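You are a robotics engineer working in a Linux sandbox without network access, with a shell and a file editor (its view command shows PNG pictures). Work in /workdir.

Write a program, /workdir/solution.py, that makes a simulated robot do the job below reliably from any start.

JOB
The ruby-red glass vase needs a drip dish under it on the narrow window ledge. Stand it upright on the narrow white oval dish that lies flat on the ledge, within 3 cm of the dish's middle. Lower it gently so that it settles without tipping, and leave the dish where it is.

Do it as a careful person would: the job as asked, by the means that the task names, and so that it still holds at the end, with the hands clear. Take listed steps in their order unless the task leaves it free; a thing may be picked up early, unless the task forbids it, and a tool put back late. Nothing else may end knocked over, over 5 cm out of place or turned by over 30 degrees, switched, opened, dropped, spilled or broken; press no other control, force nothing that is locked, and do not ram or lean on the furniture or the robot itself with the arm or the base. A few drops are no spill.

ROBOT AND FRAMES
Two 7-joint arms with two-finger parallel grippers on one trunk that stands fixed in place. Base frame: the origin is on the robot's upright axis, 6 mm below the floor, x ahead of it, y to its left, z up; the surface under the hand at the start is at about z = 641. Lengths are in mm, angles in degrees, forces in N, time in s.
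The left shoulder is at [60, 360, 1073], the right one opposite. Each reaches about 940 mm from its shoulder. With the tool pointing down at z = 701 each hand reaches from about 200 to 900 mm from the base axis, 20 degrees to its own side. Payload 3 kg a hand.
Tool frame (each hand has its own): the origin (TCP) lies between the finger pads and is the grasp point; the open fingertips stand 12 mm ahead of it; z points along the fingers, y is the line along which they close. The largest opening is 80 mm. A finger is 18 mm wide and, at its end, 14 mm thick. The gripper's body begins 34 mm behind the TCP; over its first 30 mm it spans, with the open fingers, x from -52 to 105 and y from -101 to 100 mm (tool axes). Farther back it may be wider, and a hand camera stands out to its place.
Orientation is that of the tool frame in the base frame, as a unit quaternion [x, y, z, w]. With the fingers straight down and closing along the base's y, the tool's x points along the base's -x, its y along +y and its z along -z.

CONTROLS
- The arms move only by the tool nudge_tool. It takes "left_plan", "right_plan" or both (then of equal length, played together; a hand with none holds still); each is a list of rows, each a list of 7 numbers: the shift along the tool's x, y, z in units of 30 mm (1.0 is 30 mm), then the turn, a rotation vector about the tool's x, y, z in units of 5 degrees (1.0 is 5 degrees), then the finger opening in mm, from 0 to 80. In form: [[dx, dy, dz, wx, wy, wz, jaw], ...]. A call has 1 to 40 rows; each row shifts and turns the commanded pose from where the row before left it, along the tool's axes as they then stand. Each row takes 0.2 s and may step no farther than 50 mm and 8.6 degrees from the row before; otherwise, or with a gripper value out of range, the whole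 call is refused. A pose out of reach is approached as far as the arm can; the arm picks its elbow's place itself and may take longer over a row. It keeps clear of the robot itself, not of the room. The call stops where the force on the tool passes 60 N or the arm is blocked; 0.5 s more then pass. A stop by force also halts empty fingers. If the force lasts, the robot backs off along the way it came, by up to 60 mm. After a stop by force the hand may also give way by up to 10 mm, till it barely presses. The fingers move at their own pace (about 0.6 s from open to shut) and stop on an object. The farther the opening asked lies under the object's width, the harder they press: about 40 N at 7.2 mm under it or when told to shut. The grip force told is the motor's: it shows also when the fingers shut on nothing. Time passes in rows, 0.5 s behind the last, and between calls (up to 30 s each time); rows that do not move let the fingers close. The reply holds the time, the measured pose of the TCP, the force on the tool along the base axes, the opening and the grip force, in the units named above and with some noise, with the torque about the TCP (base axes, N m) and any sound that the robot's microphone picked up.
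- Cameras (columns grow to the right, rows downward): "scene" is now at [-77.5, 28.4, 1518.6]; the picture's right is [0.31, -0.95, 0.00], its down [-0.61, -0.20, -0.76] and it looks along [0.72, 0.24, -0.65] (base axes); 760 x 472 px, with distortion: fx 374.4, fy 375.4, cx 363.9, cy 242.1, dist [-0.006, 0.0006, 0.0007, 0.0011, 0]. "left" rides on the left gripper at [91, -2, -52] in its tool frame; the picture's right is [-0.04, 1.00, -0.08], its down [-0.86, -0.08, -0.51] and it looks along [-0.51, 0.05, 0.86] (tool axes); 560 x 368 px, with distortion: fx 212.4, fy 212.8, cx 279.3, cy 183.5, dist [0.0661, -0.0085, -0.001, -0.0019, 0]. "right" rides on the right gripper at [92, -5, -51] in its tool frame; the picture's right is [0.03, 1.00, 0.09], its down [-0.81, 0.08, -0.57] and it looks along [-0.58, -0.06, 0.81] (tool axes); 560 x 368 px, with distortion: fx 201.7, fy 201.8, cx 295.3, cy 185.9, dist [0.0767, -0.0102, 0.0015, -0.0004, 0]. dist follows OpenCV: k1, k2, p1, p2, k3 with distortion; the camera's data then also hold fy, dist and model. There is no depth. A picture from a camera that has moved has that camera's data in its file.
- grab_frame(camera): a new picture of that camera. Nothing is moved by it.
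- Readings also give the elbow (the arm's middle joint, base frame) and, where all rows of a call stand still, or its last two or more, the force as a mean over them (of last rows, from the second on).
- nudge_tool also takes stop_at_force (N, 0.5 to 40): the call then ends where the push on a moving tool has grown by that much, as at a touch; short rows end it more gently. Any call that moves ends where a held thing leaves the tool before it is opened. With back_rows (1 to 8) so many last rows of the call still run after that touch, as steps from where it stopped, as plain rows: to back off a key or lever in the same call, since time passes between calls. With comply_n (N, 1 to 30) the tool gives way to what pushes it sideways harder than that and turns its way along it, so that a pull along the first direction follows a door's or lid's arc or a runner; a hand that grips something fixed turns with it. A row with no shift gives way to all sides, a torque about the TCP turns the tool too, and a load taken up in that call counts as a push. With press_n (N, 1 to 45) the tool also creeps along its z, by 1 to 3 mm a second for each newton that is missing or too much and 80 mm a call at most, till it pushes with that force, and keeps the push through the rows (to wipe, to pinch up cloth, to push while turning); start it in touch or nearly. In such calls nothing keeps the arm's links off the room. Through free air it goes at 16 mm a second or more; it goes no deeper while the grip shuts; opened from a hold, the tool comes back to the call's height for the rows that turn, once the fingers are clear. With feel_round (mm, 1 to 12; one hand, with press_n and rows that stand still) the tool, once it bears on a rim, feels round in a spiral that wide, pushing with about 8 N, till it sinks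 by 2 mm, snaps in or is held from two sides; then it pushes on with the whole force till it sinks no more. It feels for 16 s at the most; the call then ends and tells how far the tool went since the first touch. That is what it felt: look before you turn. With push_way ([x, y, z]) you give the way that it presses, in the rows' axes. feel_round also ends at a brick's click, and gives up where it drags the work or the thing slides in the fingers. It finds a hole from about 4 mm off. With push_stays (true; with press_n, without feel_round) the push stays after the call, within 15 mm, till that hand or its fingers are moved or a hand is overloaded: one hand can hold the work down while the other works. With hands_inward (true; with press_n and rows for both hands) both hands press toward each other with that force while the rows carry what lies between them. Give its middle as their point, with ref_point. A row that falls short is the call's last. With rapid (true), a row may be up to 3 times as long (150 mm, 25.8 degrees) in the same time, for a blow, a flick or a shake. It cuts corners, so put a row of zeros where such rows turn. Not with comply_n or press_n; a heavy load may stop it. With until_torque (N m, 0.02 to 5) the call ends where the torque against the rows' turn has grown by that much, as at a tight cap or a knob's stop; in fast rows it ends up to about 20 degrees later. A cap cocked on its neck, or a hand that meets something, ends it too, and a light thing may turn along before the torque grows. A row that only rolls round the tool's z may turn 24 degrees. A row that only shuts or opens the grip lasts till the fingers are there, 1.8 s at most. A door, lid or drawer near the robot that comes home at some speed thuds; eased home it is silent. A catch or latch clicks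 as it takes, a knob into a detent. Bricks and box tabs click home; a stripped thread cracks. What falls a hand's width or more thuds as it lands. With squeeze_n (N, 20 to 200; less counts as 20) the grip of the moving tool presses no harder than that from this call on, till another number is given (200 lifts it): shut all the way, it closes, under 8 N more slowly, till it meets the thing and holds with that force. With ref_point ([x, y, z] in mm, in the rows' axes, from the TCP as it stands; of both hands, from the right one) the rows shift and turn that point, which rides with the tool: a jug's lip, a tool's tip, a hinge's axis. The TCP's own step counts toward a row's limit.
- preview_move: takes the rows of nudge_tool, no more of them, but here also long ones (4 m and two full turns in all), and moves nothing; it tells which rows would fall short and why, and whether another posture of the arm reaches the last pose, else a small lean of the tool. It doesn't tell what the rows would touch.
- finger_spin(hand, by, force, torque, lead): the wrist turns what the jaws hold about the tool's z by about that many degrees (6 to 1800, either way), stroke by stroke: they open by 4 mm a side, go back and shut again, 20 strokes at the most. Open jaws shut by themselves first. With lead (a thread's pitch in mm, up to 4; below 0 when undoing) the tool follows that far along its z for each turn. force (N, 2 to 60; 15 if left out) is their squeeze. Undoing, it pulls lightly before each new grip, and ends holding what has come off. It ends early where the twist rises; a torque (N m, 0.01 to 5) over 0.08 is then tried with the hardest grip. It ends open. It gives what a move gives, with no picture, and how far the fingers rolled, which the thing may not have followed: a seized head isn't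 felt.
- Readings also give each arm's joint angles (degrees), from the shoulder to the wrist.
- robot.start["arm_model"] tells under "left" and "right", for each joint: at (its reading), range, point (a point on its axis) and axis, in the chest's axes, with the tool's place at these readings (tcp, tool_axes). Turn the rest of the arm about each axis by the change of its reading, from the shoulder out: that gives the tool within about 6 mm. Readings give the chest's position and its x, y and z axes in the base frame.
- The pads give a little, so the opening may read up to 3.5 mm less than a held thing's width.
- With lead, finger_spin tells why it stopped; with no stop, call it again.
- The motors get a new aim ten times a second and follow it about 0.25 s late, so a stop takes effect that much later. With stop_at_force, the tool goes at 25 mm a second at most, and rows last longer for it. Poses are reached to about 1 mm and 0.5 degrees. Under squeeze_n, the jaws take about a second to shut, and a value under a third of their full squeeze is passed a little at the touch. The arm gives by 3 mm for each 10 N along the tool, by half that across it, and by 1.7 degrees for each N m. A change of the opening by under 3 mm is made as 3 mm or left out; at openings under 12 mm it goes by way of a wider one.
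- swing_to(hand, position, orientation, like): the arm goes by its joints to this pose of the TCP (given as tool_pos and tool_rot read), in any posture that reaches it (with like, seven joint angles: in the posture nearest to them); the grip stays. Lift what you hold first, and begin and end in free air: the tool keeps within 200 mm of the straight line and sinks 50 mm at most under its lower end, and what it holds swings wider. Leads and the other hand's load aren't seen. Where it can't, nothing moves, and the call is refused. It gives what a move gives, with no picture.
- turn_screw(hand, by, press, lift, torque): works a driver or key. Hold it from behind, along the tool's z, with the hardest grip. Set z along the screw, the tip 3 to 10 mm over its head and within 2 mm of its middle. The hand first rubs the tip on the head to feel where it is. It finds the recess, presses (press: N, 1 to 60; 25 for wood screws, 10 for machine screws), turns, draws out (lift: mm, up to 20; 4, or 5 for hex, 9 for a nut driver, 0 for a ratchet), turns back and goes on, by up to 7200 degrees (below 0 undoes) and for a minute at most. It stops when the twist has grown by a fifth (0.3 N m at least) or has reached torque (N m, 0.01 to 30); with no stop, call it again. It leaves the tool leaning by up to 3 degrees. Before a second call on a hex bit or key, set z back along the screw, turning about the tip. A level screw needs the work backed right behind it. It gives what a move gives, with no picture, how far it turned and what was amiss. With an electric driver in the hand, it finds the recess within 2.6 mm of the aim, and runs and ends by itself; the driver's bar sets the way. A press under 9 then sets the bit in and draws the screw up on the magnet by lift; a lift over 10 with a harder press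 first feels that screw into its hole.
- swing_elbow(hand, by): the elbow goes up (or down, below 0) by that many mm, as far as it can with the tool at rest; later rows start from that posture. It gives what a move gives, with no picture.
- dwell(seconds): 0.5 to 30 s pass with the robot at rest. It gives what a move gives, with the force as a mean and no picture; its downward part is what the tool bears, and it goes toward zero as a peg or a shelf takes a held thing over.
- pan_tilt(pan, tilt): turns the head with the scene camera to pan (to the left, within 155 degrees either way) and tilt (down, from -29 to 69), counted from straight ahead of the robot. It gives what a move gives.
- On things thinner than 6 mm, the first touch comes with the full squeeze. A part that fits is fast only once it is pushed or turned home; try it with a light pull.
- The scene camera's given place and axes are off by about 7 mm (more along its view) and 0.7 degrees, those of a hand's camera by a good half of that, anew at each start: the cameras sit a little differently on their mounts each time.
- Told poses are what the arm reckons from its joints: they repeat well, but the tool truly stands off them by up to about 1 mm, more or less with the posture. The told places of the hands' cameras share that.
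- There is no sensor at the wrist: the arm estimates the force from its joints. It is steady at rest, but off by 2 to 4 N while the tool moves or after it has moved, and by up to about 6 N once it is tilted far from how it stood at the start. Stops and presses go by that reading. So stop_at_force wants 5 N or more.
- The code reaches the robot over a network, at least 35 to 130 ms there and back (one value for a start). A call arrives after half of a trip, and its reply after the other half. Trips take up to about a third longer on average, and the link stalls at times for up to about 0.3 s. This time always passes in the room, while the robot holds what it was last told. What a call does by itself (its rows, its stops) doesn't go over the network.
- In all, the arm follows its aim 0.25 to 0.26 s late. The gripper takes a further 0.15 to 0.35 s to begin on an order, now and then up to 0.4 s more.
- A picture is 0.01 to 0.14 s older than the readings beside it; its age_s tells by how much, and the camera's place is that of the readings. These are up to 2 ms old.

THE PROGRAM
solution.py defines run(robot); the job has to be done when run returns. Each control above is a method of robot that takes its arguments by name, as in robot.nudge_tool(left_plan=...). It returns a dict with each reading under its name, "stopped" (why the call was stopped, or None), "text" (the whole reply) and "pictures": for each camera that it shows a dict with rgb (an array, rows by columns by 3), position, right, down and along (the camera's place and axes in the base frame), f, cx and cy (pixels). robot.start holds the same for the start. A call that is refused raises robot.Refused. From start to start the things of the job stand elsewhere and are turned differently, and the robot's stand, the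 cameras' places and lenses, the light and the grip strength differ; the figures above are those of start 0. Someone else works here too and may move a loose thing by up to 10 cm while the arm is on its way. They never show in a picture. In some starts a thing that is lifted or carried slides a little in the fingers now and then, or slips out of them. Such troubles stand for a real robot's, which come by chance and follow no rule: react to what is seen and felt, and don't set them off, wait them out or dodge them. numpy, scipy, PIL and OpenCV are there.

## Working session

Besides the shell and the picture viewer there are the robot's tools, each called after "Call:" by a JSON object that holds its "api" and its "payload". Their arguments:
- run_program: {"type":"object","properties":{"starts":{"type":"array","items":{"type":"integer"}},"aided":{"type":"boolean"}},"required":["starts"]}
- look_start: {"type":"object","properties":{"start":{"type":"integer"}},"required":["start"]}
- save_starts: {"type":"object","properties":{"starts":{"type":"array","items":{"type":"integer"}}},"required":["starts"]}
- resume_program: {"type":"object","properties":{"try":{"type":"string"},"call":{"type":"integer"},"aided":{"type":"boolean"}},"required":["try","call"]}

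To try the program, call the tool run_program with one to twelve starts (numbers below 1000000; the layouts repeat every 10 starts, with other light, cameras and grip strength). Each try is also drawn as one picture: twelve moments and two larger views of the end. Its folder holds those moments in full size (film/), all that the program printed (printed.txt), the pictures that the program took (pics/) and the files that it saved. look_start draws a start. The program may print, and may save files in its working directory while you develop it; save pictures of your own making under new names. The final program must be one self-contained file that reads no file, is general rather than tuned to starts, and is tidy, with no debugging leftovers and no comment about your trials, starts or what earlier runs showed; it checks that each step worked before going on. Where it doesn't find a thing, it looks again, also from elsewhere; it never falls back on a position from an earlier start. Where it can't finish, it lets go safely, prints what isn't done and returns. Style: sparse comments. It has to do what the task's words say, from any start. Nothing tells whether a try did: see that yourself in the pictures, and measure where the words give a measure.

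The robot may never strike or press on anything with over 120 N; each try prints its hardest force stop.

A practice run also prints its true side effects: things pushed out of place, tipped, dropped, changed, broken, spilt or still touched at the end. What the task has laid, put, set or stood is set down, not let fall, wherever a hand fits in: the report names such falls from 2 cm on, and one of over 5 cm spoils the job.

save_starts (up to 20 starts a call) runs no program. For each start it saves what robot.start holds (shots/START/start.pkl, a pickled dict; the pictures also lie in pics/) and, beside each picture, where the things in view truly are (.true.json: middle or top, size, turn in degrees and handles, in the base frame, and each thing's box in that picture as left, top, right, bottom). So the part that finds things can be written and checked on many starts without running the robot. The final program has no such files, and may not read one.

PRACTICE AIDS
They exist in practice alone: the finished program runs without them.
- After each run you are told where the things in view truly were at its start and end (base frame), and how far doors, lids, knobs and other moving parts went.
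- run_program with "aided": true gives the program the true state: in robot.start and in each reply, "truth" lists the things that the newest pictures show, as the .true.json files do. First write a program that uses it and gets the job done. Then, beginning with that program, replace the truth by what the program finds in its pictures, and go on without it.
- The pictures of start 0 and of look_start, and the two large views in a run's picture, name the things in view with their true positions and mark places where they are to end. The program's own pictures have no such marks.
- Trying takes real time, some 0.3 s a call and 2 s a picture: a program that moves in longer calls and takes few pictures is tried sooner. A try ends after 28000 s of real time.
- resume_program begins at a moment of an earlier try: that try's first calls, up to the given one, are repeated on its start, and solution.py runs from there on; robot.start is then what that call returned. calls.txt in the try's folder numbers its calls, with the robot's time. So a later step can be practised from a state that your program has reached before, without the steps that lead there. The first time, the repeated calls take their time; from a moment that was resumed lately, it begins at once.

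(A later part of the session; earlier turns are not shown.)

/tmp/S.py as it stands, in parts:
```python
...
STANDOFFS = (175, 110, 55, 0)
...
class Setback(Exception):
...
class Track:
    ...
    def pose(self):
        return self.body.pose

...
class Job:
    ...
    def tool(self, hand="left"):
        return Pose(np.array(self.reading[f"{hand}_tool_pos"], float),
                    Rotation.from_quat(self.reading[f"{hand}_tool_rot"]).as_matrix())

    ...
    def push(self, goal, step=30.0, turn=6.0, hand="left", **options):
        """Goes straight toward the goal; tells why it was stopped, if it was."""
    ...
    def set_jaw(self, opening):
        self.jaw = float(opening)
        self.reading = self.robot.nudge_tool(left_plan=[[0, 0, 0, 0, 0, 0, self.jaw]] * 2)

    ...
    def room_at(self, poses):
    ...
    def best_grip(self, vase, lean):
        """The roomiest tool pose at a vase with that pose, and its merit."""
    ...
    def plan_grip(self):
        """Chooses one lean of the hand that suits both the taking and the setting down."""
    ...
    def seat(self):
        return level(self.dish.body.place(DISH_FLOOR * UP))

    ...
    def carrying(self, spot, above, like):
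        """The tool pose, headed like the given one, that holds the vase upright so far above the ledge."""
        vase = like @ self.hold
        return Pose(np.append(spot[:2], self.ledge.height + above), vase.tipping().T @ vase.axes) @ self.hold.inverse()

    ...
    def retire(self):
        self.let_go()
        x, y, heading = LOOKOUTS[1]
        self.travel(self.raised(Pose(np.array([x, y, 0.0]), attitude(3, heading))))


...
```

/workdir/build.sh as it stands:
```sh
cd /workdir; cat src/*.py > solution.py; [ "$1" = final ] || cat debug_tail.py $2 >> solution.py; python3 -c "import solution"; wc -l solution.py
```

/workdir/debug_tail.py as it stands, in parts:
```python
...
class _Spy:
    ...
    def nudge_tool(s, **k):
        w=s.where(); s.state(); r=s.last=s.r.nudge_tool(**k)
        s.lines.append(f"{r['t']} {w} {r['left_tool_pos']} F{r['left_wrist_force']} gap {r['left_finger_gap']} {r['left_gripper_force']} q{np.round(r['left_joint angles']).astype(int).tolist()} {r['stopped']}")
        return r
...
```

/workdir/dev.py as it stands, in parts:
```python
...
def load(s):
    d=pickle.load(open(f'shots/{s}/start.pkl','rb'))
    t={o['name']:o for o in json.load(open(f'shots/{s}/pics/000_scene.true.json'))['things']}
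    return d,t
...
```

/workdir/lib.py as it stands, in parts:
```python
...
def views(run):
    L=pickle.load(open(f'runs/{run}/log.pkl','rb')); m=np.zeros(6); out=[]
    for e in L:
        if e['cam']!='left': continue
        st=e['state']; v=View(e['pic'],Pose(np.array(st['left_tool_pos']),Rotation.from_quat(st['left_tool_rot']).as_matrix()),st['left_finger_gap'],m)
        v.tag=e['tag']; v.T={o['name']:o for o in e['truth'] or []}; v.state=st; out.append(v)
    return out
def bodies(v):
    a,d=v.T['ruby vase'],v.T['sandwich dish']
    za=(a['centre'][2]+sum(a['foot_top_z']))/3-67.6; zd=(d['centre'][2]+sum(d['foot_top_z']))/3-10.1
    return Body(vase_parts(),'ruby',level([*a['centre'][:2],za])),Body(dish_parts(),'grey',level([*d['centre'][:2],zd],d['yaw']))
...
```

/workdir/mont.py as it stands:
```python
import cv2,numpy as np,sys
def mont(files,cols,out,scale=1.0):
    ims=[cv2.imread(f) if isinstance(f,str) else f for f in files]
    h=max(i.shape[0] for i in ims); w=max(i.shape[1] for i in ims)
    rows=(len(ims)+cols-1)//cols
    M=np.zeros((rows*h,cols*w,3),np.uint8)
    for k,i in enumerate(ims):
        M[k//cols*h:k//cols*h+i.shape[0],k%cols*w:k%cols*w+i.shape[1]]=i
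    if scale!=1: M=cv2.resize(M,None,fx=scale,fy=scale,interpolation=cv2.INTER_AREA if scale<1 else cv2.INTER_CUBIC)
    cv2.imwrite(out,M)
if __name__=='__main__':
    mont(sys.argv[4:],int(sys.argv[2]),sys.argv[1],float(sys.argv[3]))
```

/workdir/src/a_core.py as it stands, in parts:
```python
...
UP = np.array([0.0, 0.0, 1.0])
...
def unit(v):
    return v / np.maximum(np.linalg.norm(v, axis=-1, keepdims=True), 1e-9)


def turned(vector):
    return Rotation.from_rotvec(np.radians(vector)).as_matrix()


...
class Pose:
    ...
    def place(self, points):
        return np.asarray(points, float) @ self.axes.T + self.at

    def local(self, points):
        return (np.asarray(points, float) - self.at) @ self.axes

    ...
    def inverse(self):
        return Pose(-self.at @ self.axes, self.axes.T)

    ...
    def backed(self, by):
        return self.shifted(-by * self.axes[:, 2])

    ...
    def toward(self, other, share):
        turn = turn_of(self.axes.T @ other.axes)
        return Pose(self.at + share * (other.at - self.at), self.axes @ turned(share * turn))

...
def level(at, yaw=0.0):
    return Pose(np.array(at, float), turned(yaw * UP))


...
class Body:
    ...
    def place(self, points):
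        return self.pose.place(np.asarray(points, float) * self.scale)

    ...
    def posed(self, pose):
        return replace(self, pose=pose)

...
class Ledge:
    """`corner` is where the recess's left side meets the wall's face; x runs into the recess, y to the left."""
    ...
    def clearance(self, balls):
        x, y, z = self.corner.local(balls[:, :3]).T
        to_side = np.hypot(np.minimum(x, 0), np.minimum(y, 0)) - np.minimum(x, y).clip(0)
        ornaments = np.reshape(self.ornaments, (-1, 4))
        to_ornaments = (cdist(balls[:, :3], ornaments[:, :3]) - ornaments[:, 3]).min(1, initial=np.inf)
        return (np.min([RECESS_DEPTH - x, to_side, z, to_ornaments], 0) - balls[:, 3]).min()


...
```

```bash
cd /workdir && cat > t8.py <<'E'
from lib import *
class R: pass
def job_of(r):
    VS=views(r); rb=R(); rb.start=pickle.load(open(f'runs/{r}/start.pkl','rb')); J=pickle.load(open(f'runs/{r}/job.pkl','rb'))
    j=Job(rb); j.mount=VS[0].mount; j.mount[:]=J['mount']; j.ledge=Ledge(J['z'],0,Pose(*J['corner']),J['orn']); j.reading=VS[4].state
    j.vase.body,j.dish.body=bodies(VS[1]); return j,VS
if __name__=='__main__':
  for s in map(int,sys.argv[1:]):
    j,VS=job_of(f'005_start{s}'); a=j.vase.body; c=j.ledge.corner; p0=c.local(a.pose.at)
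    T={}; [T.update(v.T) for v in VS]
    print(s,p0,len(j.ledge.ornaments),'candle err',(np.array(j.ledge.ornaments[0][:2])-T['carved candlestick']['centre'][:2]))
    for x in (120,95,70,45,20,-5):
        row=[]
        for dy in (0,-25,-50,-75,-100):
            p=c.place([x,p0[1]+dy,0]); j.vase.body=a.posed(level(p))
            if np.hypot(x-p0[0],dy)>105: row.append('     .      '); continue
            gap=j.ledge.clearance(np.array([(*p+h*UP,38) for h in (45,80)]))
            if gap<0: row.append('     x      '); continue
            try:
                t=j.plan_grip(); hd=round(np.degrees(np.arctan2(*(c.axes.T@t.axes[:,1])[:2]*(-1,1))))
                row.append('L%2d h%3d r%2d'%(j.lean,hd,j.room_at([t.backed(b) for b in STANDOFFS])))
            except Setback: row.append('    NONE    ')
        print('  ',f'{x:4d}',' | '.join(row))
E
(python3 t8.py 31 34 35 > /tmp/a.txt &  python3 t8.py 39 30 38 > /tmp/b.txt; wait; cat /tmp/a.txt /tmp/b.txt)
python3 - <<'E'
import glob,pickle,numpy as np
for f in sorted(glob.glob('/workdir/runs/00[3-6]_*/log.pkl')):
    L=pickle.load(open(f,'rb')); P=[]
    for e in L:
        if e['state']['left_finger_gap']<70: break
        P+=[o['centre'][:2] for o in e['truth'] if o['name']=='ruby vase']
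    if np.linalg.norm(np.subtract(P[-1],P[0]))>10: print(f[14:-8],P[0],np.subtract(P[-1],P[0]),end='; ')
E
```

```text
31 [  16.26 -585.01    1.41] 117 candle err [ 6.21 -2.95]
    120 L35 h-27 r 9 |      .       |      .       |      .       |      .      
     95 L14 h-18 r23 |      x       |      x       |      .       |      .      
     70 L 8 h  0 r28 | L 8 h-18 r27 |      x       |      x       |      .      
     45 L 8 h  0 r28 | L 8 h-36 r28 | L 8 h-54 r26 | L27 h-54 r19 |      x      
     20 L 8 h  0 r28 | L 8 h-36 r28 | L 8 h-54 r28 | L27 h-63 r28 | L35 h-72 r17
     -5 L 8 h  0 r28 | L 8 h-27 r28 | L 8 h-36 r27 | L27 h-45 r28 | L35 h-81 r26
34 [  99.84 -492.64    1.57] 117 candle err [ 1.18 -0.07]
    120 L35 h  0 r28 | L35 h  0 r28 | L35 h -9 r26 | L27 h-18 r15 | L27 h-27 r 1
     95 L14 h  0 r28 | L14 h  0 r28 | L14 h -9 r28 | L20 h-18 r28 | L14 h-27 r17
     70 L 8 h  0 r28 | L 8 h  0 r28 | L 8 h  0 r28 | L 8 h  0 r26 | L 8 h  9 r15
     45 L 8 h  0 r28 | L 8 h  0 r28 | L 8 h  0 r28 | L 8 h-36 r28 |      .      
     20 L 8 h  0 r28 | L 8 h  0 r28 | L 8 h  0 r28 |      .       |      .      
     -5 L 8 h  0 r28 |      .       |      .       |      .       |      .      
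35 [ 110.52 -549.59    1.48] 117 candle err [ 3.1  -1.89]
    120 L20 h  0 r12 | L20 h -9 r 7 |      x       |      x       |      x      
     95 L 8 h -9 r22 | L 8 h -9 r12 | L 8 h -9 r10 |      x       |      x      
     70 L 8 h  9 r21 | L 8 h  9 r14 | L 8 h  9 r 6 |      x       |      .      
     45 L 8 h 27 r26 | L14 h-63 r28 | L20 h-90 r17 |      x       |      .      
     20 L14 h-45 r28 | L14 h-81 r27 | L20 h-99 r16 |      .       |      .      
     -5      .       |      .       |      .       |      .       |      .      
39 [ 112.83 -568.04    1.75] 117 candle err [ 4.94 -4.16]
    120 L27 h-18 r15 | L27 h-27 r 1 |      x       |      x       |      x      
     95 L20 h-27 r22 | L14 h-36 r 4 |      x       |      x       |      x      
     70 L27 h-45 r28 | L48 h-54 r26 |      x       |      x       |      .      
     45 L 8 h-54 r28 | L14 h-63 r28 | L27 h-72 r20 |      x       |      .      
     20 L 8 h-45 r28 | L20 h-54 r28 |      .       |      .       |      .      
     -5      .       |      .       |      .       |      .       |      .      
30 [  80.25 -425.9     2.9 ] 117 candle err [ 1.54 -2.52]
    120 L35 h  0 r28 | L35 h  0 r28 | L35 h  0 r28 | L35 h  0 r28 |      .      
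     95 L14 h  0 r28 | L14 h  0 r28 | L14 h  0 r28 | L14 h  0 r28 | L14 h  0 r28
     70 L 8 h  0 r28 | L 8 h  0 r28 | L 8 h  0 r28 | L 8 h  0 r28 | L 8 h  0 r28
     45 L 8 h  0 r28 | L 8 h  0 r28 | L 8 h  0 r28 | L 8 h  0 r28 |      .      
     20 L 8 h  0 r28 | L 8 h  0 r28 | L 8 h  0 r28 | L 8 h  0 r28 |      .      
     -5 L 8 h  0 r28 | L 8 h  0 r28 | L 8 h  0 r28 |      .       |      .      
38 [   4.03 -469.09    2.17] 117 candle err [ 4.4  -1.85]
    120      .       |      .       |      .       |      .       |      .      
     95 L14 h  0 r28 | L14 h  0 r28 | L 8 h  0 r25 |      .       |      .      
     70 L 8 h  0 r28 | L 8 h  0 r28 | L 8 h  0 r28 | L 8 h  0 r28 |      .      
     45 L 8 h  0 r28 | L 8 h  0 r28 | L 8 h  0 r28 | L 8 h  0 r28 |      .      
     20 L 8 h  0 r28 | L 8 h  0 r28 | L 8 h  0 r28 | L 8 h  0 r28 | L 8 h  0 r28
     -5 L 8 h  0 r28 | L 8 h  0 r28 | L 8 h  0 r28 | L 8 h  0 r28 | L 8 h  0 r28
003_start2 [627.0, 34.0] [-9. 66.]; 003_start4 [704.0, -51.0] [-20. -82.]; 004_start24 [704.0, -51.0] [  3. -85.]; 004_start27 [595.0, -172.0] [54. 78.]; 004_start28 [553.0, -141.0] [ 29. -77.]; 004_start29 [637.0, -243.0] [-58.  72.]; 005_start30 [606.0, -26.0] [-49.  70.]; 005_start31 [579.0, -192.0] [ 93. -13.]; 005_start32 [627.0, 34.0] [-23.  97.]; 005_start38 [553.0, -141.0] [ 48. -32.]; 005_start39 [637.0, -243.0] [-25.  73.]; 006_start30 [606.0, -26.0] [-49. -81.]; 006_start35 [643.0, -125.0] [-6. 79.]; 
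```

```bash
cd /workdir && cat > inject.py <<'E'


_LAY={(606,-26):0,(579,-192):1,(627,34):2,(549,15):3,(704,-51):4,(643,-125):5,(558,55):6,(595,-172):7,(553,-141):8,(637,-243):9}
_SC=SCENARIOS
_Job=Job
class Job(_Job):
    def __init__(s,robot):
        super().__init__(robot)
        c=[o['centre'] for o in robot.start['truth'] if o['name']=='ruby vase'][0]
        s.sc=_SC.get(_LAY[min(_LAY,key=lambda k:np.hypot(k[0]-c[0],k[1]-c[1]))]); print('scenario',s.sc)
    def move(s,goal,hand='left',**o):
        if s.sc and s.sc[0] in('blip','drop') and s.hold and o.get('stop_at_force')==12:
            v=(s.tool()@s.hold).at; g=(goal@s.hold).at; d0,d1=(np.linalg.norm((p-s.seat().at)[:2]) for p in (v,g))
            if d1<s.sc[1]:
                kind,d=s.sc; s.sc=None
                super().move(s.tool().toward(goal,(d0-d)/(d0-d1)),**o)
                u=s.tool().axes.T@unit(g-v)*(5 if kind=='blip' else 0)/30
                if kind=='blip': s.reading=s.robot.nudge_tool(left_plan=[[*map(float,u),0,0,0,j] for j in (s.jaw,70,70,s.jaw,s.jaw)],stop_at_force=12)
                else: s.set_jaw(80)
                s.push(s.tool()); return
        super().move(goal,hand,**o)
    def carry(s):
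        if s.sc and s.sc[0]=='spot':
            _,x,y=s.sc; s.sc=None; spot=level(s.ledge.corner.place([x,y,0]))
            t,m=s.best_grip(spot,s.lean); print('spot merit',m)
            if t:
                s.move(s.carrying(s.ledge.corner.place([55,max(y,-560)+80,0]),14,s.tool()),step=10,turn=3,stop_at_force=11)
                s.move(s.carrying(s.ledge.corner.place([55,max(y,-560)+80,0]),14,t),step=10,turn=3,stop_at_force=11)
                s.move(s.carrying(spot.at,14,t),step=10,turn=3,stop_at_force=11)
            s.retire(); raise Setback('test spot')
        if s.sc and s.sc[0]=='tip':
            _,x,y,a=s.sc; s.sc=None; spot=s.ledge.corner.place([x,y,0])
            s.move(s.carrying(spot,14,s.tool()),step=10,turn=3,stop_at_force=11)
            v=s.tool()@s.hold
            s.move(Pose(spot+26*UP,turned(a*s.ledge.corner.axes[:,0])@v.axes)@s.hold.inverse(),step=10,turn=3,stop_at_force=11)
            s.hold=None; s.set_jaw(80); s.push(s.tool().backed(60),step=5); s.retire(); raise Setback('test tip')
        super().carry()
E
sed "s/SCENARIOS/{0:('blip',95),2:('blip',120),7:('blip',60),6:('drop',85),8:('drop',55),3:('tip',60,-400,35),5:('spot',45,-570),9:('spot',50,-595),1:('spot',20,-645),4:('spot',120,-565)}/" inject.py > /tmp/inj.py; bash build.sh dev /tmp/inj.py
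```

```text
1011 solution.py
```

Call:
{"api": "run_program", "payload": {"starts": [50,52,57,56,58,53,55,59,51,54], "aided": true}}

```text
start 50: the program ran to its end; ended at 199 s after 144 calls; force stops 0; side effects: none; picture: runs/007_start50/film.png
truly, at the start (base frame, mm): ruby vase middle [606.0, -26.0, 708.0], turned 140.0 degrees; sandwich dish middle [583.0, 180.0, 651.0], turned -142.0 degrees; carved candlestick middle [533.0, -341.0, 754.0], turned -177.0 degrees; yeast tab of the shopping reminder middle [485.0, 537.0, 1110.0], turned to 0.0 degrees (shut 0.0, open 150.0); show plate middle [644.0, -327.0, 732.0], turned -97.0 degrees; vinegar tab of the shopping reminder middle [485.0, 537.0, 1146.0], turned to 0.0 degrees (shut 0.0, open 150.0); plate easel middle [626.0, -325.0, 701.0], turned -97.0 degrees
truly, at the end (base frame, mm): ruby vase middle [579.0, 178.0, 713.0], turned 138.0 degrees; sandwich dish middle [580.0, 177.0, 651.0], turned -143.0 degrees; cut glass vase middle [609.0, -638.0, 720.0], turned -127.0 degrees; hydrangea posy middle [626.0, -802.0, 754.0], turned -177.0 degrees; carved candlestick middle [533.0, -341.0, 754.0], turned -177.0 degrees; ramekin middle [562.0, -701.0, 662.0], turned -92.0 degrees; nectarine middle [285.0, -839.0, 651.0], turned 11.0 degrees
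truly, parts that move: yeast tab of the shopping reminder turns from 0 (shut) to 150 (open) degrees: 0 at the start, 0 to 0 on the way, 0 at the end; vinegar tab of the shopping reminder turns from 0 (shut) to 150 (open) degrees: 0 at the start, 0 to 0 on the way, 0 at the end; radiator bleed knob turns from 0 (shut) to 90 (open) degrees: -0 at the start, -0 to -0 on the way, -0 at the end
scenario ('blip', 95)
Setback: the vase hasn't settled in the dish.
Setback: the vase hasn't settled in the dish.
Done: the vase stands 0 mm from the dish's middle.

start 52: the program ran to its end; ended at 102 s after 76 calls; force stops 0; side effects: none; picture: runs/007_start52/film.png
truly, at the start (base frame, mm): ruby vase middle [627.0, 34.0, 701.0], turned 128.0 degrees; sandwich dish middle [621.0, 300.0, 644.0], turned 175.0 degrees; yeast tab of the shopping reminder middle [505.0, 575.0, 1102.0], turned to 0.0 degrees (shut 0.0, open 150.0); show plate middle [687.0, -285.0, 725.0], turned -96.0 degrees; carved candlestick middle [577.0, -301.0, 750.0], turned -176.0 degrees; plate easel middle [669.0, -283.0, 694.0], turned -96.0 degrees
truly, at the end (base frame, mm): ruby vase middle [621.0, 299.0, 706.0], turned 134.0 degrees; sandwich dish middle [621.0, 300.0, 644.0], turned 175.0 degrees; hydrangea posy middle [681.0, -760.0, 747.0], turned -176.0 degrees; nectarine middle [341.0, -810.0, 631.0], turned 12.0 degrees; nectarine middle [272.0, -815.0, 631.0], turned 59.0 degrees; nectarine middle [347.0, -890.0, 676.0], turned -161.0 degrees; ramekin middle [609.0, -648.0, 654.0], turned -86.0 degrees; nectarine middle [277.0, -895.0, 676.0], turned 153.0 degrees
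truly, parts that move: yeast tab of the shopping reminder turns from 0 (shut) to 150 (open) degrees: 0 at the start, 0 to 0 on the way, 0 at the end; radiator bleed knob turns from 0 (shut) to 90 (open) degrees: -0 at the start, -0 to -0 on the way, -0 at the end
scenario ('blip', 120)
Setback: the vase isn't where it was.
Done: the vase stands 1 mm from the dish's middle.

start 57: the program ran to its end; ended at 92 s after 65 calls; force stops 0; side effects: none; picture: runs/007_start57/film.png
truly, at the start (base frame, mm): ruby vase middle [595.0, -172.0, 710.0], turned -62.0 degrees; sandwich dish middle [646.0, 149.0, 653.0], turned 90.0 degrees; carved candlestick middle [537.0, -453.0, 763.0], turned 175.0 degrees; show plate middle [649.0, -455.0, 734.0], turned -105.0 degrees; plate easel middle [631.0, -450.0, 703.0], turned -105.0 degrees; syrup tab of the shopping reminder middle [611.0, 423.0, 1221.0], turned to 0.0 degrees (shut 0.0, open 150.0); sugar tab of the shopping reminder middle [611.0, 423.0, 1258.0], turned to 0.0 degrees (shut 0.0, open 150.0); soda tab of the shopping reminder middle [611.0, 423.0, 1294.0], turned to 0.0 degrees (shut 0.0, open 150.0)
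truly, at the end (base frame, mm): ruby vase middle [646.0, 149.0, 715.0], turned -44.0 degrees; sandwich dish middle [646.0, 149.0, 653.0], turned 90.0 degrees; carved candlestick middle [537.0, -453.0, 763.0], turned 175.0 degrees; cut glass vase middle [585.0, -751.0, 722.0], turned -163.0 degrees; show plate middle [649.0, -455.0, 734.0], turned -105.0 degrees; hydrangea posy middle [564.0, -923.0, 756.0], turned 175.0 degrees; posy vase middle [651.0, -633.0, 688.0], turned 163.0 degrees
truly, parts that move: syrup tab of the shopping reminder turns from 0 (shut) to 150 (open) degrees: 0 at the start, 0 to 0 on the way, 0 at the end; sugar tab of the shopping reminder turns from 0 (shut) to 150 (open) degrees: 0 at the start, 0 to 0 on the way, 0 at the end; soda tab of the shopping reminder turns from 0 (shut) to 150 (open) degrees: 0 at the start, 0 to 0 on the way, 0 at the end; soap tab of the shopping reminder turns from 0 (shut) to 150 (open) degrees: 150 at the start, 150 to 150 on the way, 150 at the end; radiator bleed knob turns from 0 (shut) to 90 (open) degrees: -0 at the start, -0 to -0 on the way, -0 at the end
scenario ('blip', 60)
Done: the vase stands 0 mm from the dish's middle.

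start 56: the program ran to its end; ended at 135 s after 88 calls; force stops 0; side effects: red jar tipped; picture: runs/007_start56/film.png
truly, at the start (base frame, mm): ruby vase middle [558.0, 55.0, 703.0], turned 70.0 degrees; sandwich dish middle [518.0, 286.0, 645.0], turned 12.0 degrees; carved candlestick middle [537.0, -258.0, 746.0], turned -174.0 degrees; show plate middle [646.0, -237.0, 727.0], turned -94.0 degrees; plate easel middle [628.0, -236.0, 696.0], turned -94.0 degrees
truly, at the end (base frame, mm): ruby vase middle [531.0, 78.0, 673.0], turned 6.0 degrees; sandwich dish middle [518.0, 286.0, 645.0], turned 12.0 degrees; hydrangea posy middle [660.0, -712.0, 749.0], turned -174.0 degrees; carved candlestick middle [537.0, -258.0, 746.0], turned -174.0 degrees; nectarine middle [323.0, -772.0, 641.0], turned 14.0 degrees; nectarine middle [332.0, -855.0, 687.0], turned -159.0 degrees; nectarine middle [251.0, -780.0, 641.0], turned 61.0 degrees; nectarine middle [261.0, -863.0, 687.0], turned 155.0 degrees; cut glass vase middle [650.0, -541.0, 715.0], turned 138.0 degrees; nectarine middle [367.0, -830.0, 641.0], turned -32.0 degrees; ramekin middle [602.0, -630.0, 656.0], turned -48.0 degrees; nectarine middle [294.0, -838.0, 641.0], turned 108.0 degrees
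truly, parts that move: radiator bleed knob turns from 0 (shut) to 90 (open) degrees: -0 at the start, -0 to -0 on the way, -0 at the end
scenario ('drop', 85)
Setback: the vase has slid in the fingers.
Setback: the vase has slid in the fingers.
Setback: the vase slipped out of the fingers.
Setback: there is no room for the hand.
Setback: there is no room for the hand.
Setback: there is no room for the hand.
Setback: there is no room for the hand.
Setback: there is no room for the hand.
Setback: there is no room for the hand.
Setback: there is no room for the hand.
Not done: the vase does not stand on the dish.

start 58: the program ran to its end; ended at 126 s after 88 calls; force stops 0; side effects: none; picture: runs/007_start58/film.png
truly, at the start (base frame, mm): ruby vase middle [553.0, -141.0, 712.0], turned -137.0 degrees; sandwich dish middle [629.0, 151.0, 654.0], turned -42.0 degrees; carved candlestick middle [518.0, -409.0, 759.0], turned 175.0 degrees; show plate middle [630.0, -410.0, 736.0], turned -105.0 degrees; plate easel middle [612.0, -405.0, 704.0], turned -105.0 degrees; vinegar tab of the shopping reminder middle [589.0, 468.0, 1150.0], turned to 0.0 degrees (shut 0.0, open 150.0); tea tab of the shopping reminder middle [589.0, 468.0, 1186.0], turned to 0.0 degrees (shut 0.0, open 150.0); posy vase middle [634.0, -597.0, 689.0], turned 126.0 degrees
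truly, at the end (base frame, mm): ruby vase middle [629.0, 150.0, 717.0], turned -125.0 degrees; sandwich dish middle [629.0, 150.0, 654.0], turned -43.0 degrees; carved candlestick middle [518.0, -409.0, 759.0], turned 175.0 degrees; cut glass vase middle [574.0, -723.0, 724.0], turned 123.0 degrees; hydrangea posy middle [547.0, -878.0, 758.0], turned 175.0 degrees; posy vase middle [634.0, -597.0, 689.0], turned 126.0 degrees; ramekin middle [522.0, -778.0, 665.0], turned -137.0 degrees; show plate middle [630.0, -410.0, 736.0], turned -105.0 degrees
truly, parts that move: vinegar tab of the shopping reminder turns from 0 (shut) to 150 (open) degrees: 0 at the start, 0 to 0 on the way, 0 at the end; tea tab of the shopping reminder turns from 0 (shut) to 150 (open) degrees: 0 at the start, 0 to 0 on the way, 0 at the end; radiator bleed knob turns from 0 (shut) to 90 (open) degrees: -0 at the start, -0 to -0 on the way, -0 at the end
scenario ('drop', 55)
Setback: the vase isn't where it was.
Setback: the vase slipped out of the fingers.
Done: the vase stands 0 mm from the dish's middle.

start 53: the program ran to its end; ended at 79 s after 45 calls; force stops 0; side effects: red jar tipped; picture: runs/007_start53/film.png
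truly, at the start (base frame, mm): ruby vase middle [549.0, 15.0, 707.0], turned -180.0 degrees; sandwich dish middle [564.0, 212.0, 649.0], turned -20.0 degrees; show plate middle [599.0, -353.0, 731.0], turned -102.0 degrees; carved candlestick middle [488.0, -357.0, 768.0], turned 178.0 degrees; plate easel middle [581.0, -349.0, 700.0], turned -102.0 degrees
truly, at the end (base frame, mm): ruby vase middle [551.0, -111.0, 677.0], turned 171.0 degrees; sandwich dish middle [564.0, 212.0, 649.0], turned -20.0 degrees; hydrangea posy middle [540.0, -824.0, 753.0], turned 178.0 degrees; cut glass vase middle [546.0, -654.0, 719.0], turned 138.0 degrees; carved candlestick middle [488.0, -357.0, 768.0], turned 178.0 degrees; ramekin middle [481.0, -705.0, 660.0], turned -92.0 degrees; posy vase middle [594.0, -524.0, 685.0], turned -153.0 degrees; show plate middle [599.0, -353.0, 731.0], turned -102.0 degrees; flower vase middle [546.0, -828.0, 692.0], turned 178.0 degrees
truly, parts that move: radiator bleed knob turns from 0 (shut) to 90 (open) degrees: -0 at the start, -0 to -0 on the way, -0 at the end
scenario ('tip', 60, -400, 35)
Setback: test tip.
Setback: there is no room for the hand.
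Setback: there is no room for the hand.
Setback: there is no room for the hand.
Setback: there is no room for the hand.
Setback: there is no room for the hand.
Setback: there is no room for the hand.
Setback: there is no room for the hand.
Setback: there is no room for the hand.
Setback: there is no room for the hand.
Not done: the vase does not stand on the dish.

start 55: the program ran to its end; ended at 188 s after 119 calls; force stops 0; side effects: none; picture: runs/007_start55/film.png
truly, at the start (base frame, mm): ruby vase middle [643.0, -124.0, 702.0], turned 125.0 degrees; sandwich dish middle [591.0, 326.0, 645.0], turned -36.0 degrees; carved candlestick middle [528.0, -252.0, 764.0], turned 178.0 degrees; show plate middle [642.0, -302.0, 726.0], turned -99.0 degrees; plate easel middle [624.0, -299.0, 695.0], turned -99.0 degrees; posy vase middle [666.0, -479.0, 680.0], turned -128.0 degrees
truly, at the end (base frame, mm): ruby vase middle [591.0, 325.0, 707.0], turned 141.0 degrees; sandwich dish middle [591.0, 326.0, 645.0], turned -36.0 degrees; hydrangea posy middle [609.0, -776.0, 748.0], turned -179.0 degrees; carved candlestick middle [528.0, -252.0, 764.0], turned 178.0 degrees; cut glass vase middle [596.0, -606.0, 714.0], turned 162.0 degrees; ramekin middle [544.0, -660.0, 656.0], turned -89.0 degrees; nectarine middle [265.0, -806.0, 639.0], turned 9.0 degrees; nectarine middle [266.0, -883.0, 682.0], turned -164.0 degrees; nectarine middle [198.0, -807.0, 639.0], turned 56.0 degrees
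truly, parts that move: radiator bleed knob turns from 0 (shut) to 90 (open) degrees: -0 at the start, -0 to -0 on the way, -0 at the end
scenario ('spot', 45, -570)
Setback: the vase slipped out of the fingers.
spot merit 20.317955864715337
Setback: stopped in row 16 (left hand): the force on the tool changed by as much as was asked; the commanded pose now lies on the row's line, as far along as the tool got.
Setback: the vase has slid in the fingers.
Done: the vase stands 1 mm from the dish's middle.

start 59: the program ran to its end; ended at 151 s after 101 calls; force stops 0; side effects: none; picture: runs/007_start59/film.png
truly, at the start (base frame, mm): ruby vase middle [637.0, -243.0, 702.0], turned 160.0 degrees; sandwich dish middle [592.0, -30.0, 645.0], turned -25.0 degrees; carved candlestick middle [519.0, -368.0, 749.0], turned 150.0 degrees; show plate middle [627.0, -402.0, 726.0], turned -100.0 degrees; yeast tab of the shopping reminder middle [513.0, 470.0, 1103.0], turned to 0.0 degrees (shut 0.0, open 150.0); plate easel middle [609.0, -398.0, 695.0], turned -100.0 degrees; vinegar tab of the shopping reminder middle [513.0, 470.0, 1140.0], turned to 0.0 degrees (shut 0.0, open 150.0); posy vase middle [641.0, -578.0, 680.0], turned -134.0 degrees; radiator bleed knob middle [440.0, 83.0, 477.0], turned to -0.0 degrees (shut 0.0, open 90.0)
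truly, at the end (base frame, mm): ruby vase middle [593.0, -26.0, 707.0], turned 136.0 degrees; sandwich dish middle [593.0, -26.0, 645.0], turned -25.0 degrees; carved candlestick middle [519.0, -368.0, 749.0], turned 150.0 degrees; cut glass vase middle [593.0, -710.0, 714.0], turned 173.0 degrees; hydrangea posy middle [595.0, -868.0, 748.0], turned -148.0 degrees
truly, parts that move: yeast tab of the shopping reminder turns from 0 (shut) to 150 (open) degrees: 0 at the start, 0 to 0 on the way, 0 at the end; vinegar tab of the shopping reminder turns from 0 (shut) to 150 (open) degrees: 0 at the start, 0 to 0 on the way, 0 at the end; radiator bleed knob turns from 0 (shut) to 90 (open) degrees: -0 at the start, -0 to -0 on the way, -0 at the end
scenario ('spot', 50, -595)
spot merit 20.137654257295967
Setback: test spot.
Setback: the vase has slid in the fingers.
Done: the vase stands 1 mm from the dish's middle.

start 51: the program ran to its end; ended at 149 s after 89 calls; force stops 0; side effects: none; picture: runs/007_start51/film.png
truly, at the start (base frame, mm): ruby vase middle [579.0, -192.0, 706.0], turned 79.0 degrees; sandwich dish middle [667.0, 245.0, 649.0], turned -171.0 degrees; carved candlestick middle [545.0, -361.0, 762.0], turned -178.0 degrees; show plate middle [658.0, -340.0, 731.0], turned -103.0 degrees; plate easel middle [640.0, -336.0, 699.0], turned -103.0 degrees; posy vase middle [650.0, -514.0, 684.0], turned 129.0 degrees
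truly, at the end (base frame, mm): ruby vase middle [667.0, 245.0, 711.0], turned 88.0 degrees; sandwich dish middle [667.0, 245.0, 649.0], turned -171.0 degrees; hydrangea posy middle [597.0, -811.0, 753.0], turned 177.0 degrees; carved candlestick middle [545.0, -361.0, 762.0], turned -178.0 degrees; cut glass vase middle [618.0, -653.0, 718.0], turned -159.0 degrees; ramekin middle [547.0, -711.0, 660.0], turned -141.0 degrees; nectarine middle [253.0, -824.0, 630.0], turned 5.0 degrees
truly, parts that move: radiator bleed knob turns from 0 (shut) to 90 (open) degrees: -0 at the start, -0 to -0 on the way, -0 at the end
scenario ('spot', 20, -645)
spot merit 20.73829863226367
Setback: test spot.
Done: the vase stands 0 mm from the dish's middle.

start 54: the program ran to its end; ended at 152 s after 96 calls; force stops 0; side effects: none; picture: runs/007_start54/film.png
truly, at the start (base frame, mm): ruby vase middle [704.0, -51.0, 700.0], turned -165.0 degrees; sandwich dish middle [655.0, 208.0, 642.0], turned 38.0 degrees; carved candlestick middle [627.0, -284.0, 745.0], turned 175.0 degrees; show plate middle [735.0, -282.0, 724.0], turned -93.0 degrees; plate easel middle [716.0, -281.0, 693.0], turned -93.0 degrees; posy vase middle [765.0, -471.0, 678.0], turned -176.0 degrees
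truly, at the end (base frame, mm): ruby vase middle [656.0, 208.0, 705.0], turned -127.0 degrees; sandwich dish middle [655.0, 208.0, 642.0], turned 38.0 degrees; nectarine middle [344.0, -832.0, 623.0], turned 62.0 degrees; nectarine middle [411.0, -825.0, 623.0], turned 15.0 degrees
truly, parts that move: radiator bleed knob turns from 0 (shut) to 90 (open) degrees: -0 at the start, -0 to -0 on the way, -0 at the end
scenario ('spot', 120, -565)
spot merit 2.1950025240047584
Setback: test spot.
Setback: the vase isn't where it was.
Done: the vase stands 1 mm from the dish's middle.
```

```bash
cd /workdir && ls && cat build.sh && wc -l src/*.py && cat src/a_core.py
```

```text
ana.py
armdev.py
base_exp.py
build.sh
debug_tail.py
dev.py
inject.py
lib.py
mont.py
mounts.pkl
mounts2.pkl
ov.py
padfit.py
pics
runs
shapefit.py
shots
solution.py
src
start0
survey.pkl
t1.py
t2.py
t3.py
t4.py
t5.py
t6.py
t7.py
t8.py
tr.py
v
cd /workdir; cat src/*.py > solution.py; [ "$1" = final ] || cat debug_tail.py $2 >> solution.py; python3 -c "import solution"; wc -l solution.py
  295 src/a_core.py
  212 src/b_find.py
   57 src/c_plan.py
  373 src/d_job.py
  937 total
"""Stand the ruby vase on the oval dish on the window ledge.

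The left hand does the job and its camera does the looking. Lengths are in mm, angles in degrees.
"""
from contextlib import suppress
from dataclasses import dataclass, replace
from itertools import chain, product

import cv2
import numpy as np
from scipy import ndimage
from scipy.optimize import least_squares, minimize
from scipy.spatial.distance import cdist
from scipy.spatial.transform import Rotation

UP = np.array([0.0, 0.0, 1.0])

VASE_PROFILE = ((0.0, 35.4), (80.5, 37.8), (99.5, 25.8), (136.0, 28.4))  # height, radius
VASE_RADIUS, NECK_HEIGHT, NECK_WIDTH = 38.0, 110.0, 55.0
DISH_HALF, DISH_RIM, DISH_FLOOR = (50.0, 92.0), 19.0, 5.0
DISH_SQUARENESS = 2.95
LEDGE_HEIGHT, RECESS_DEPTH, NOSING = 641.0, 165.0, 40.0


# ---------------------------------------------------------------- geometry

def unit(v):
    return v / np.maximum(np.linalg.norm(v, axis=-1, keepdims=True), 1e-9)


def turned(vector):
    return Rotation.from_rotvec(np.radians(vector)).as_matrix()


def turn_of(axes):
    return np.degrees(Rotation.from_matrix(axes).as_rotvec())


def grid(xs, ys, zs):
    return np.stack(np.meshgrid(xs, ys, zs, indexing="ij"), -1).astype(float)


def ring(radius, height, count=48):
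    a = np.linspace(0, 2 * np.pi, count, endpoint=False)
    return np.column_stack([radius * np.cos(a), radius * np.sin(a), np.full(count, height)])


@dataclass
class Pose:
    at: np.ndarray
    axes: np.ndarray

    def place(self, points):
        return np.asarray(points, float) @ self.axes.T + self.at

    def local(self, points):
        return (np.asarray(points, float) - self.at) @ self.axes

    def __matmul__(self, other):
        return Pose(self.place(other.at), self.axes @ other.axes)

    def inverse(self):
        return Pose(-self.at @ self.axes, self.axes.T)

    def shifted(self, by):
        return Pose(self.at + by, self.axes)

    def backed(self, by):
        return self.shifted(-by * self.axes[:, 2])

    def distance_to(self, other):
        return np.linalg.norm(other.at - self.at)

    def angle_to(self, other):
        return np.linalg.norm(turn_of(self.axes.T @ other.axes))

    def toward(self, other, share):
        turn = turn_of(self.axes.T @ other.axes)
        return Pose(self.at + share * (other.at - self.at), self.axes @ turned(share * turn))

    def steps_to(self, other, length, angle):
        count = max(self.distance_to(other) / length, self.angle_to(other) / angle, 1)
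        return [self.toward(other, s) for s in np.linspace(0, 1, int(np.ceil(count)) + 1)[1:]]

    def tipping(self):
        """The least turn that takes the vertical to this pose's z."""
        return turned(self.tilt * unit(np.cross(UP, self.axes[:, 2])))

    @property
    def tilt(self):
        return np.degrees(np.arccos(np.clip(self.axes[2, 2], -1, 1)))

    @property
    def upright(self):
        return self.tilt < 0.01


def level(at, yaw=0.0):
    return Pose(np.array(at, float), turned(yaw * UP))


def attitude(lean, heading):
    """Tool axes for fingers that close level and lean from straight down toward the heading."""
    return turned(heading * UP) @ turned([0, 180 - lean, 0])


def vase_parts():
    rings = [ring(radius, height) for height, radius in VASE_PROFILE]
    return [np.vstack(pair) for pair in zip(rings, rings[1:])]


def dish_parts():
    rim = ring(1.0, DISH_RIM, 72)
    rim[:, :2] *= DISH_HALF / np.linalg.norm(rim[:, :2], DISH_SQUARENESS, axis=1, keepdims=True)
    return [rim]


def pad_parts(gap):
    pad = grid((-8.75, 8.75), (gap / 2, gap / 2 + 9.15), (-4.6, 10.7)).reshape(-1, 3)
    return [pad, pad * (1, -1, 1)]


def finger_parts(gap):
    sections = [grid((-w, w), (gap / 2 + a, gap / 2 + b), [z]).reshape(-1, 3)
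                for w, a, b, z in ((10, -1, 16, 13), (10, -1, 17, -7), (12, 8, 29, -26), (12, 0, 29, -36))]
    return [np.vstack(pair) * (1, side, 1) for pair in zip(sections, sections[1:]) for side in (-1, 1)]


@dataclass
class Body:
    """A thing made of convex parts, and the kind of picture in which its outline shows best."""
    parts: list
    layer: str
    pose: Pose
    scale: float = 1.0

    def place(self, points):
        return self.pose.place(np.asarray(points, float) * self.scale)

    def placed_parts(self):
        return [self.place(part) for part in self.parts]

    def posed(self, pose):
        return replace(self, pose=pose)

    def changed(self, change):
        middle = self.place(np.vstack(self.parts).mean(0))
        turn = turned(change[3:6])
        pose = Pose(middle + change[:3] + turn @ (self.pose.at - middle), turn @ self.pose.axes)
        return replace(self, pose=pose, scale=self.scale * (1 + change[6] / 100))


@dataclass
class Ledge:
    """`corner` is where the recess's left side meets the wall's face; x runs into the recess, y to the left."""
    height: float
    doubt: float = 0.0
    corner: Pose = None
    ornaments: tuple = ()  # balls: x, y, z, radius

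    def holds(self, points, margin=20):
        if self.corner is None:
            return (np.abs(points[..., 0] - 620) < 220 + margin) & (np.abs(points[..., 1] - 50) < 480 + margin)
        x, y, _ = np.moveaxis(self.corner.local(points), -1, 0)
        return (x > -NOSING - margin) & (x < RECESS_DEPTH + margin) & (y < margin) & (y > -900 - margin)

    def clearance(self, balls):
        x, y, z = self.corner.local(balls[:, :3]).T
        to_side = np.hypot(np.minimum(x, 0), np.minimum(y, 0)) - np.minimum(x, y).clip(0)
        ornaments = np.reshape(self.ornaments, (-1, 4))
        to_ornaments = (cdist(balls[:, :3], ornaments[:, :3]) - ornaments[:, 3]).min(1, initial=np.inf)
        return (np.min([RECESS_DEPTH - x, to_side, z, to_ornaments], 0) - balls[:, 3]).min()


# ---------------------------------------------------------------- pictures

class View:
    """A hand camera picture. All views share `mount`, the camera's error in place and aim."""

    def __init__(self, picture, tool, gap, mount):
        self.picture, self.tool, self.gap, self.mount = picture, tool, gap, mount
        self.camera = Pose(np.array(picture["position"], float),
                           np.column_stack([picture[k] for k in ("right", "down", "along")]))
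        rgb = np.asarray(picture["rgb"], np.float32)
        rgb = cv2.GaussianBlur(rgb / np.percentile(rgb, 92, axis=(0, 1)).clip(1).astype(np.float32), (0, 0), 0.6)
        red, green, blue = np.moveaxis(rgb, -1, 0)
        self.grey = rgb.mean(-1)
        self.dark = -self.grey
        self.ruby = red - 1.5 * green
        self.warmth = (red - (green + blue) / 2) / (self.grey + 0.1)
        self.seams = cv2.morphologyEx(self.grey, cv2.MORPH_BLACKHAT, np.ones((7, 7), np.uint8))
        is_red = cv2.GaussianBlur((red - green) / (red + green + 0.1), (0, 0), 0.8) > 0.3
        is_red = ndimage.binary_opening(is_red).astype(np.uint8)
        is_red = cv2.morphologyEx(is_red, cv2.MORPH_CLOSE, cv2.getStructuringElement(cv2.MORPH_ELLIPSE, (11, 11)))
        self.blobs = ndimage.label(ndimage.binary_fill_holes(is_red))[0]
        self.blobs[np.bincount(self.blobs.ravel())[self.blobs] < 300] = 0

    def project(self, points, mount=None):
        mount = self.mount if mount is None else mount
        q = (self.camera.local(points) - mount[:3]) @ turned(mount[3:])
        depth = np.maximum(q[..., 2], 5.0)
        x, y = q[..., 0] / depth, q[..., 1] / depth
        c = self.picture
        k1, k2, p1, p2, k3 = c.get("dist", np.zeros(5))
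        r2 = np.minimum(x * x + y * y, 4.0)
        gain, near = 1 + r2 * (k1 + r2 * (k2 + r2 * k3)), r2 < 4.0
        u = x * gain + near * (2 * p1 * x * y + p2 * (r2 + 2 * x * x))
        v = y * gain + near * (2 * p2 * x * y + p1 * (r2 + 2 * y * y))
        return np.stack([c["f"] * u + c["cx"], c.get("fy", c["f"]) * v + c["cy"]], -1)

    def point_at(self, pixel, height):
        c = self.picture
        lens = np.array([[c["f"], 0, c["cx"]], [0, c.get("fy", c["f"]), c["cy"]], [0, 0, 1]], float)
        flat = cv2.undistortPoints(np.array([[pixel]], float), lens, np.array(c.get("dist", np.zeros(5)), float))
        ray = self.camera.axes @ turned(self.mount[3:]) @ np.append(flat, 1)
        eye = self.camera.place(self.mount[:3])
        return eye + ray * (height - eye[2]) / min(ray[2], -1e-3)

    def mask(self, parts, grow=0):
        mask = np.zeros(self.grey.shape, np.uint8)
        for part in parts:
            corners = np.round(self.project(part).clip(-5000, 5000) * 16).astype(np.int32)
            cv2.fillConvexPoly(mask, cv2.convexHull(corners), 1, shift=4)
        return cv2.dilate(mask, np.ones((2 * grow + 1,) * 2, np.uint8)) > 0

    def unhidden(self, layer="grey"):
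        """Where a thing can show: the pads hide the vase, and both hide all else."""
        hidden = np.zeros(self.grey.shape, bool)
        if layer != "dark":
            hidden |= self.mask([self.tool.place(part) for part in finger_parts(self.gap)], grow=3)
        if layer == "grey":
            hidden |= cv2.dilate((self.blobs > 0).astype(np.uint8), np.ones((11, 11), np.uint8)) > 0
        return (~hidden).astype(np.float32)


def sample(image, pixels):
    return ndimage.map_coordinates(image, [pixels[..., 1], pixels[..., 0]], order=1, cval=0.0)


def outline(view, body, spacing=4.0):
    """Points of the body on its outline, and their outward normals in the picture."""
    points, normals = [], []
    pixels = [view.project(part) for part in body.placed_parts()]
    hulls = [cv2.convexHull(p.astype(np.float32), returnPoints=False)[:, 0] for p in pixels]
    sides = [np.roll(p[h], -1, 0) - p[h] for p, h in zip(pixels, hulls)]
    outward = [unit(s[:, ::-1] * (1, -1)) for s in sides]
    for i, part in enumerate(body.parts):
        run = np.append(0, np.cumsum(np.linalg.norm(sides[i], axis=1)))
        stops = np.arange(0, run[-1], max(spacing, run[-1] / 150))
        loop = part[np.append(hulls[i], hulls[i][0])]
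        found = np.column_stack([np.interp(stops, run, column) for column in loop.T])
        seen = view.project(body.place(found))
        normal = outward[i][np.searchsorted(run, stops, "right") - 1]
        keep = np.ones(len(found), bool)
        for j in set(range(len(hulls))) - {i}:
            beyond = (seen + 1.5 * normal) @ outward[j].T - np.sum(pixels[j][hulls[j]] * outward[j], 1)
            keep &= beyond.max(1) > 1.0
        points.append(found[keep])
        normals.append(normal[keep])
    return np.vstack(points), np.vstack(normals)


@dataclass
class Edges:
    """Points of a body and the picture edges that they were matched with."""
    view: View
    points: np.ndarray
    normals: np.ndarray
    pixels: np.ndarray
    weights: np.ndarray

    def misses(self, body, mount=None):
        return np.sum((self.view.project(body.place(self.points), mount) - self.pixels) * self.normals, 1)


def match_edges(view, body, reach):
    points, normals = outline(view, body)
    seen = view.project(body.place(points))
    free = view.unhidden(body.layer)
    keep = np.all([sample(free, seen + d * normals) > 0.99 for d in (-3, 0, 3)], axis=0)
    points, normals, seen = points[keep], normals[keep], seen[keep]
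    offsets = np.arange(-reach - 1.5, reach + 1.6, 0.5)
    line = seen[:, None] + offsets[:, None] * normals[:, None]
    along = (normals[:, ::-1] * (1, -1))[:, None]
    profile = np.mean([sample(getattr(view, body.layer), line + d * along) for d in (-1.3, 0, 1.3)], axis=0)
    usable = ndimage.minimum_filter1d(sample(free, line), 7, axis=1)[:, 2:-2] > 0.99
    fall = (profile[:, :-4] - profile[:, 4:]) * usable
    offsets = offsets[2:-2]
    peaks = (fall[:, 1:-1] >= fall[:, :-2]) & (fall[:, 1:-1] > fall[:, 2:])
    merit = peaks * fall[:, 1:-1].clip(0) * np.exp(-(offsets[1:-1] / reach) ** 2)
    rows, best = np.arange(len(fall)), merit.argmax(1) + 1
    before, peak, after = (fall[rows, best + d] for d in (-1, 0, 1))
    shift = offsets[best] + (0.25 * (after - before) / np.maximum(2 * peak - before - after, 1e-6)).clip(-0.5, 0.5)
    weights = ((peak - 0.02) / 0.08).clip(0, 1) * (merit.max(1, initial=0) > 0)
    return Edges(view, points, normals, seen + shift[:, None] * normals, weights)
```

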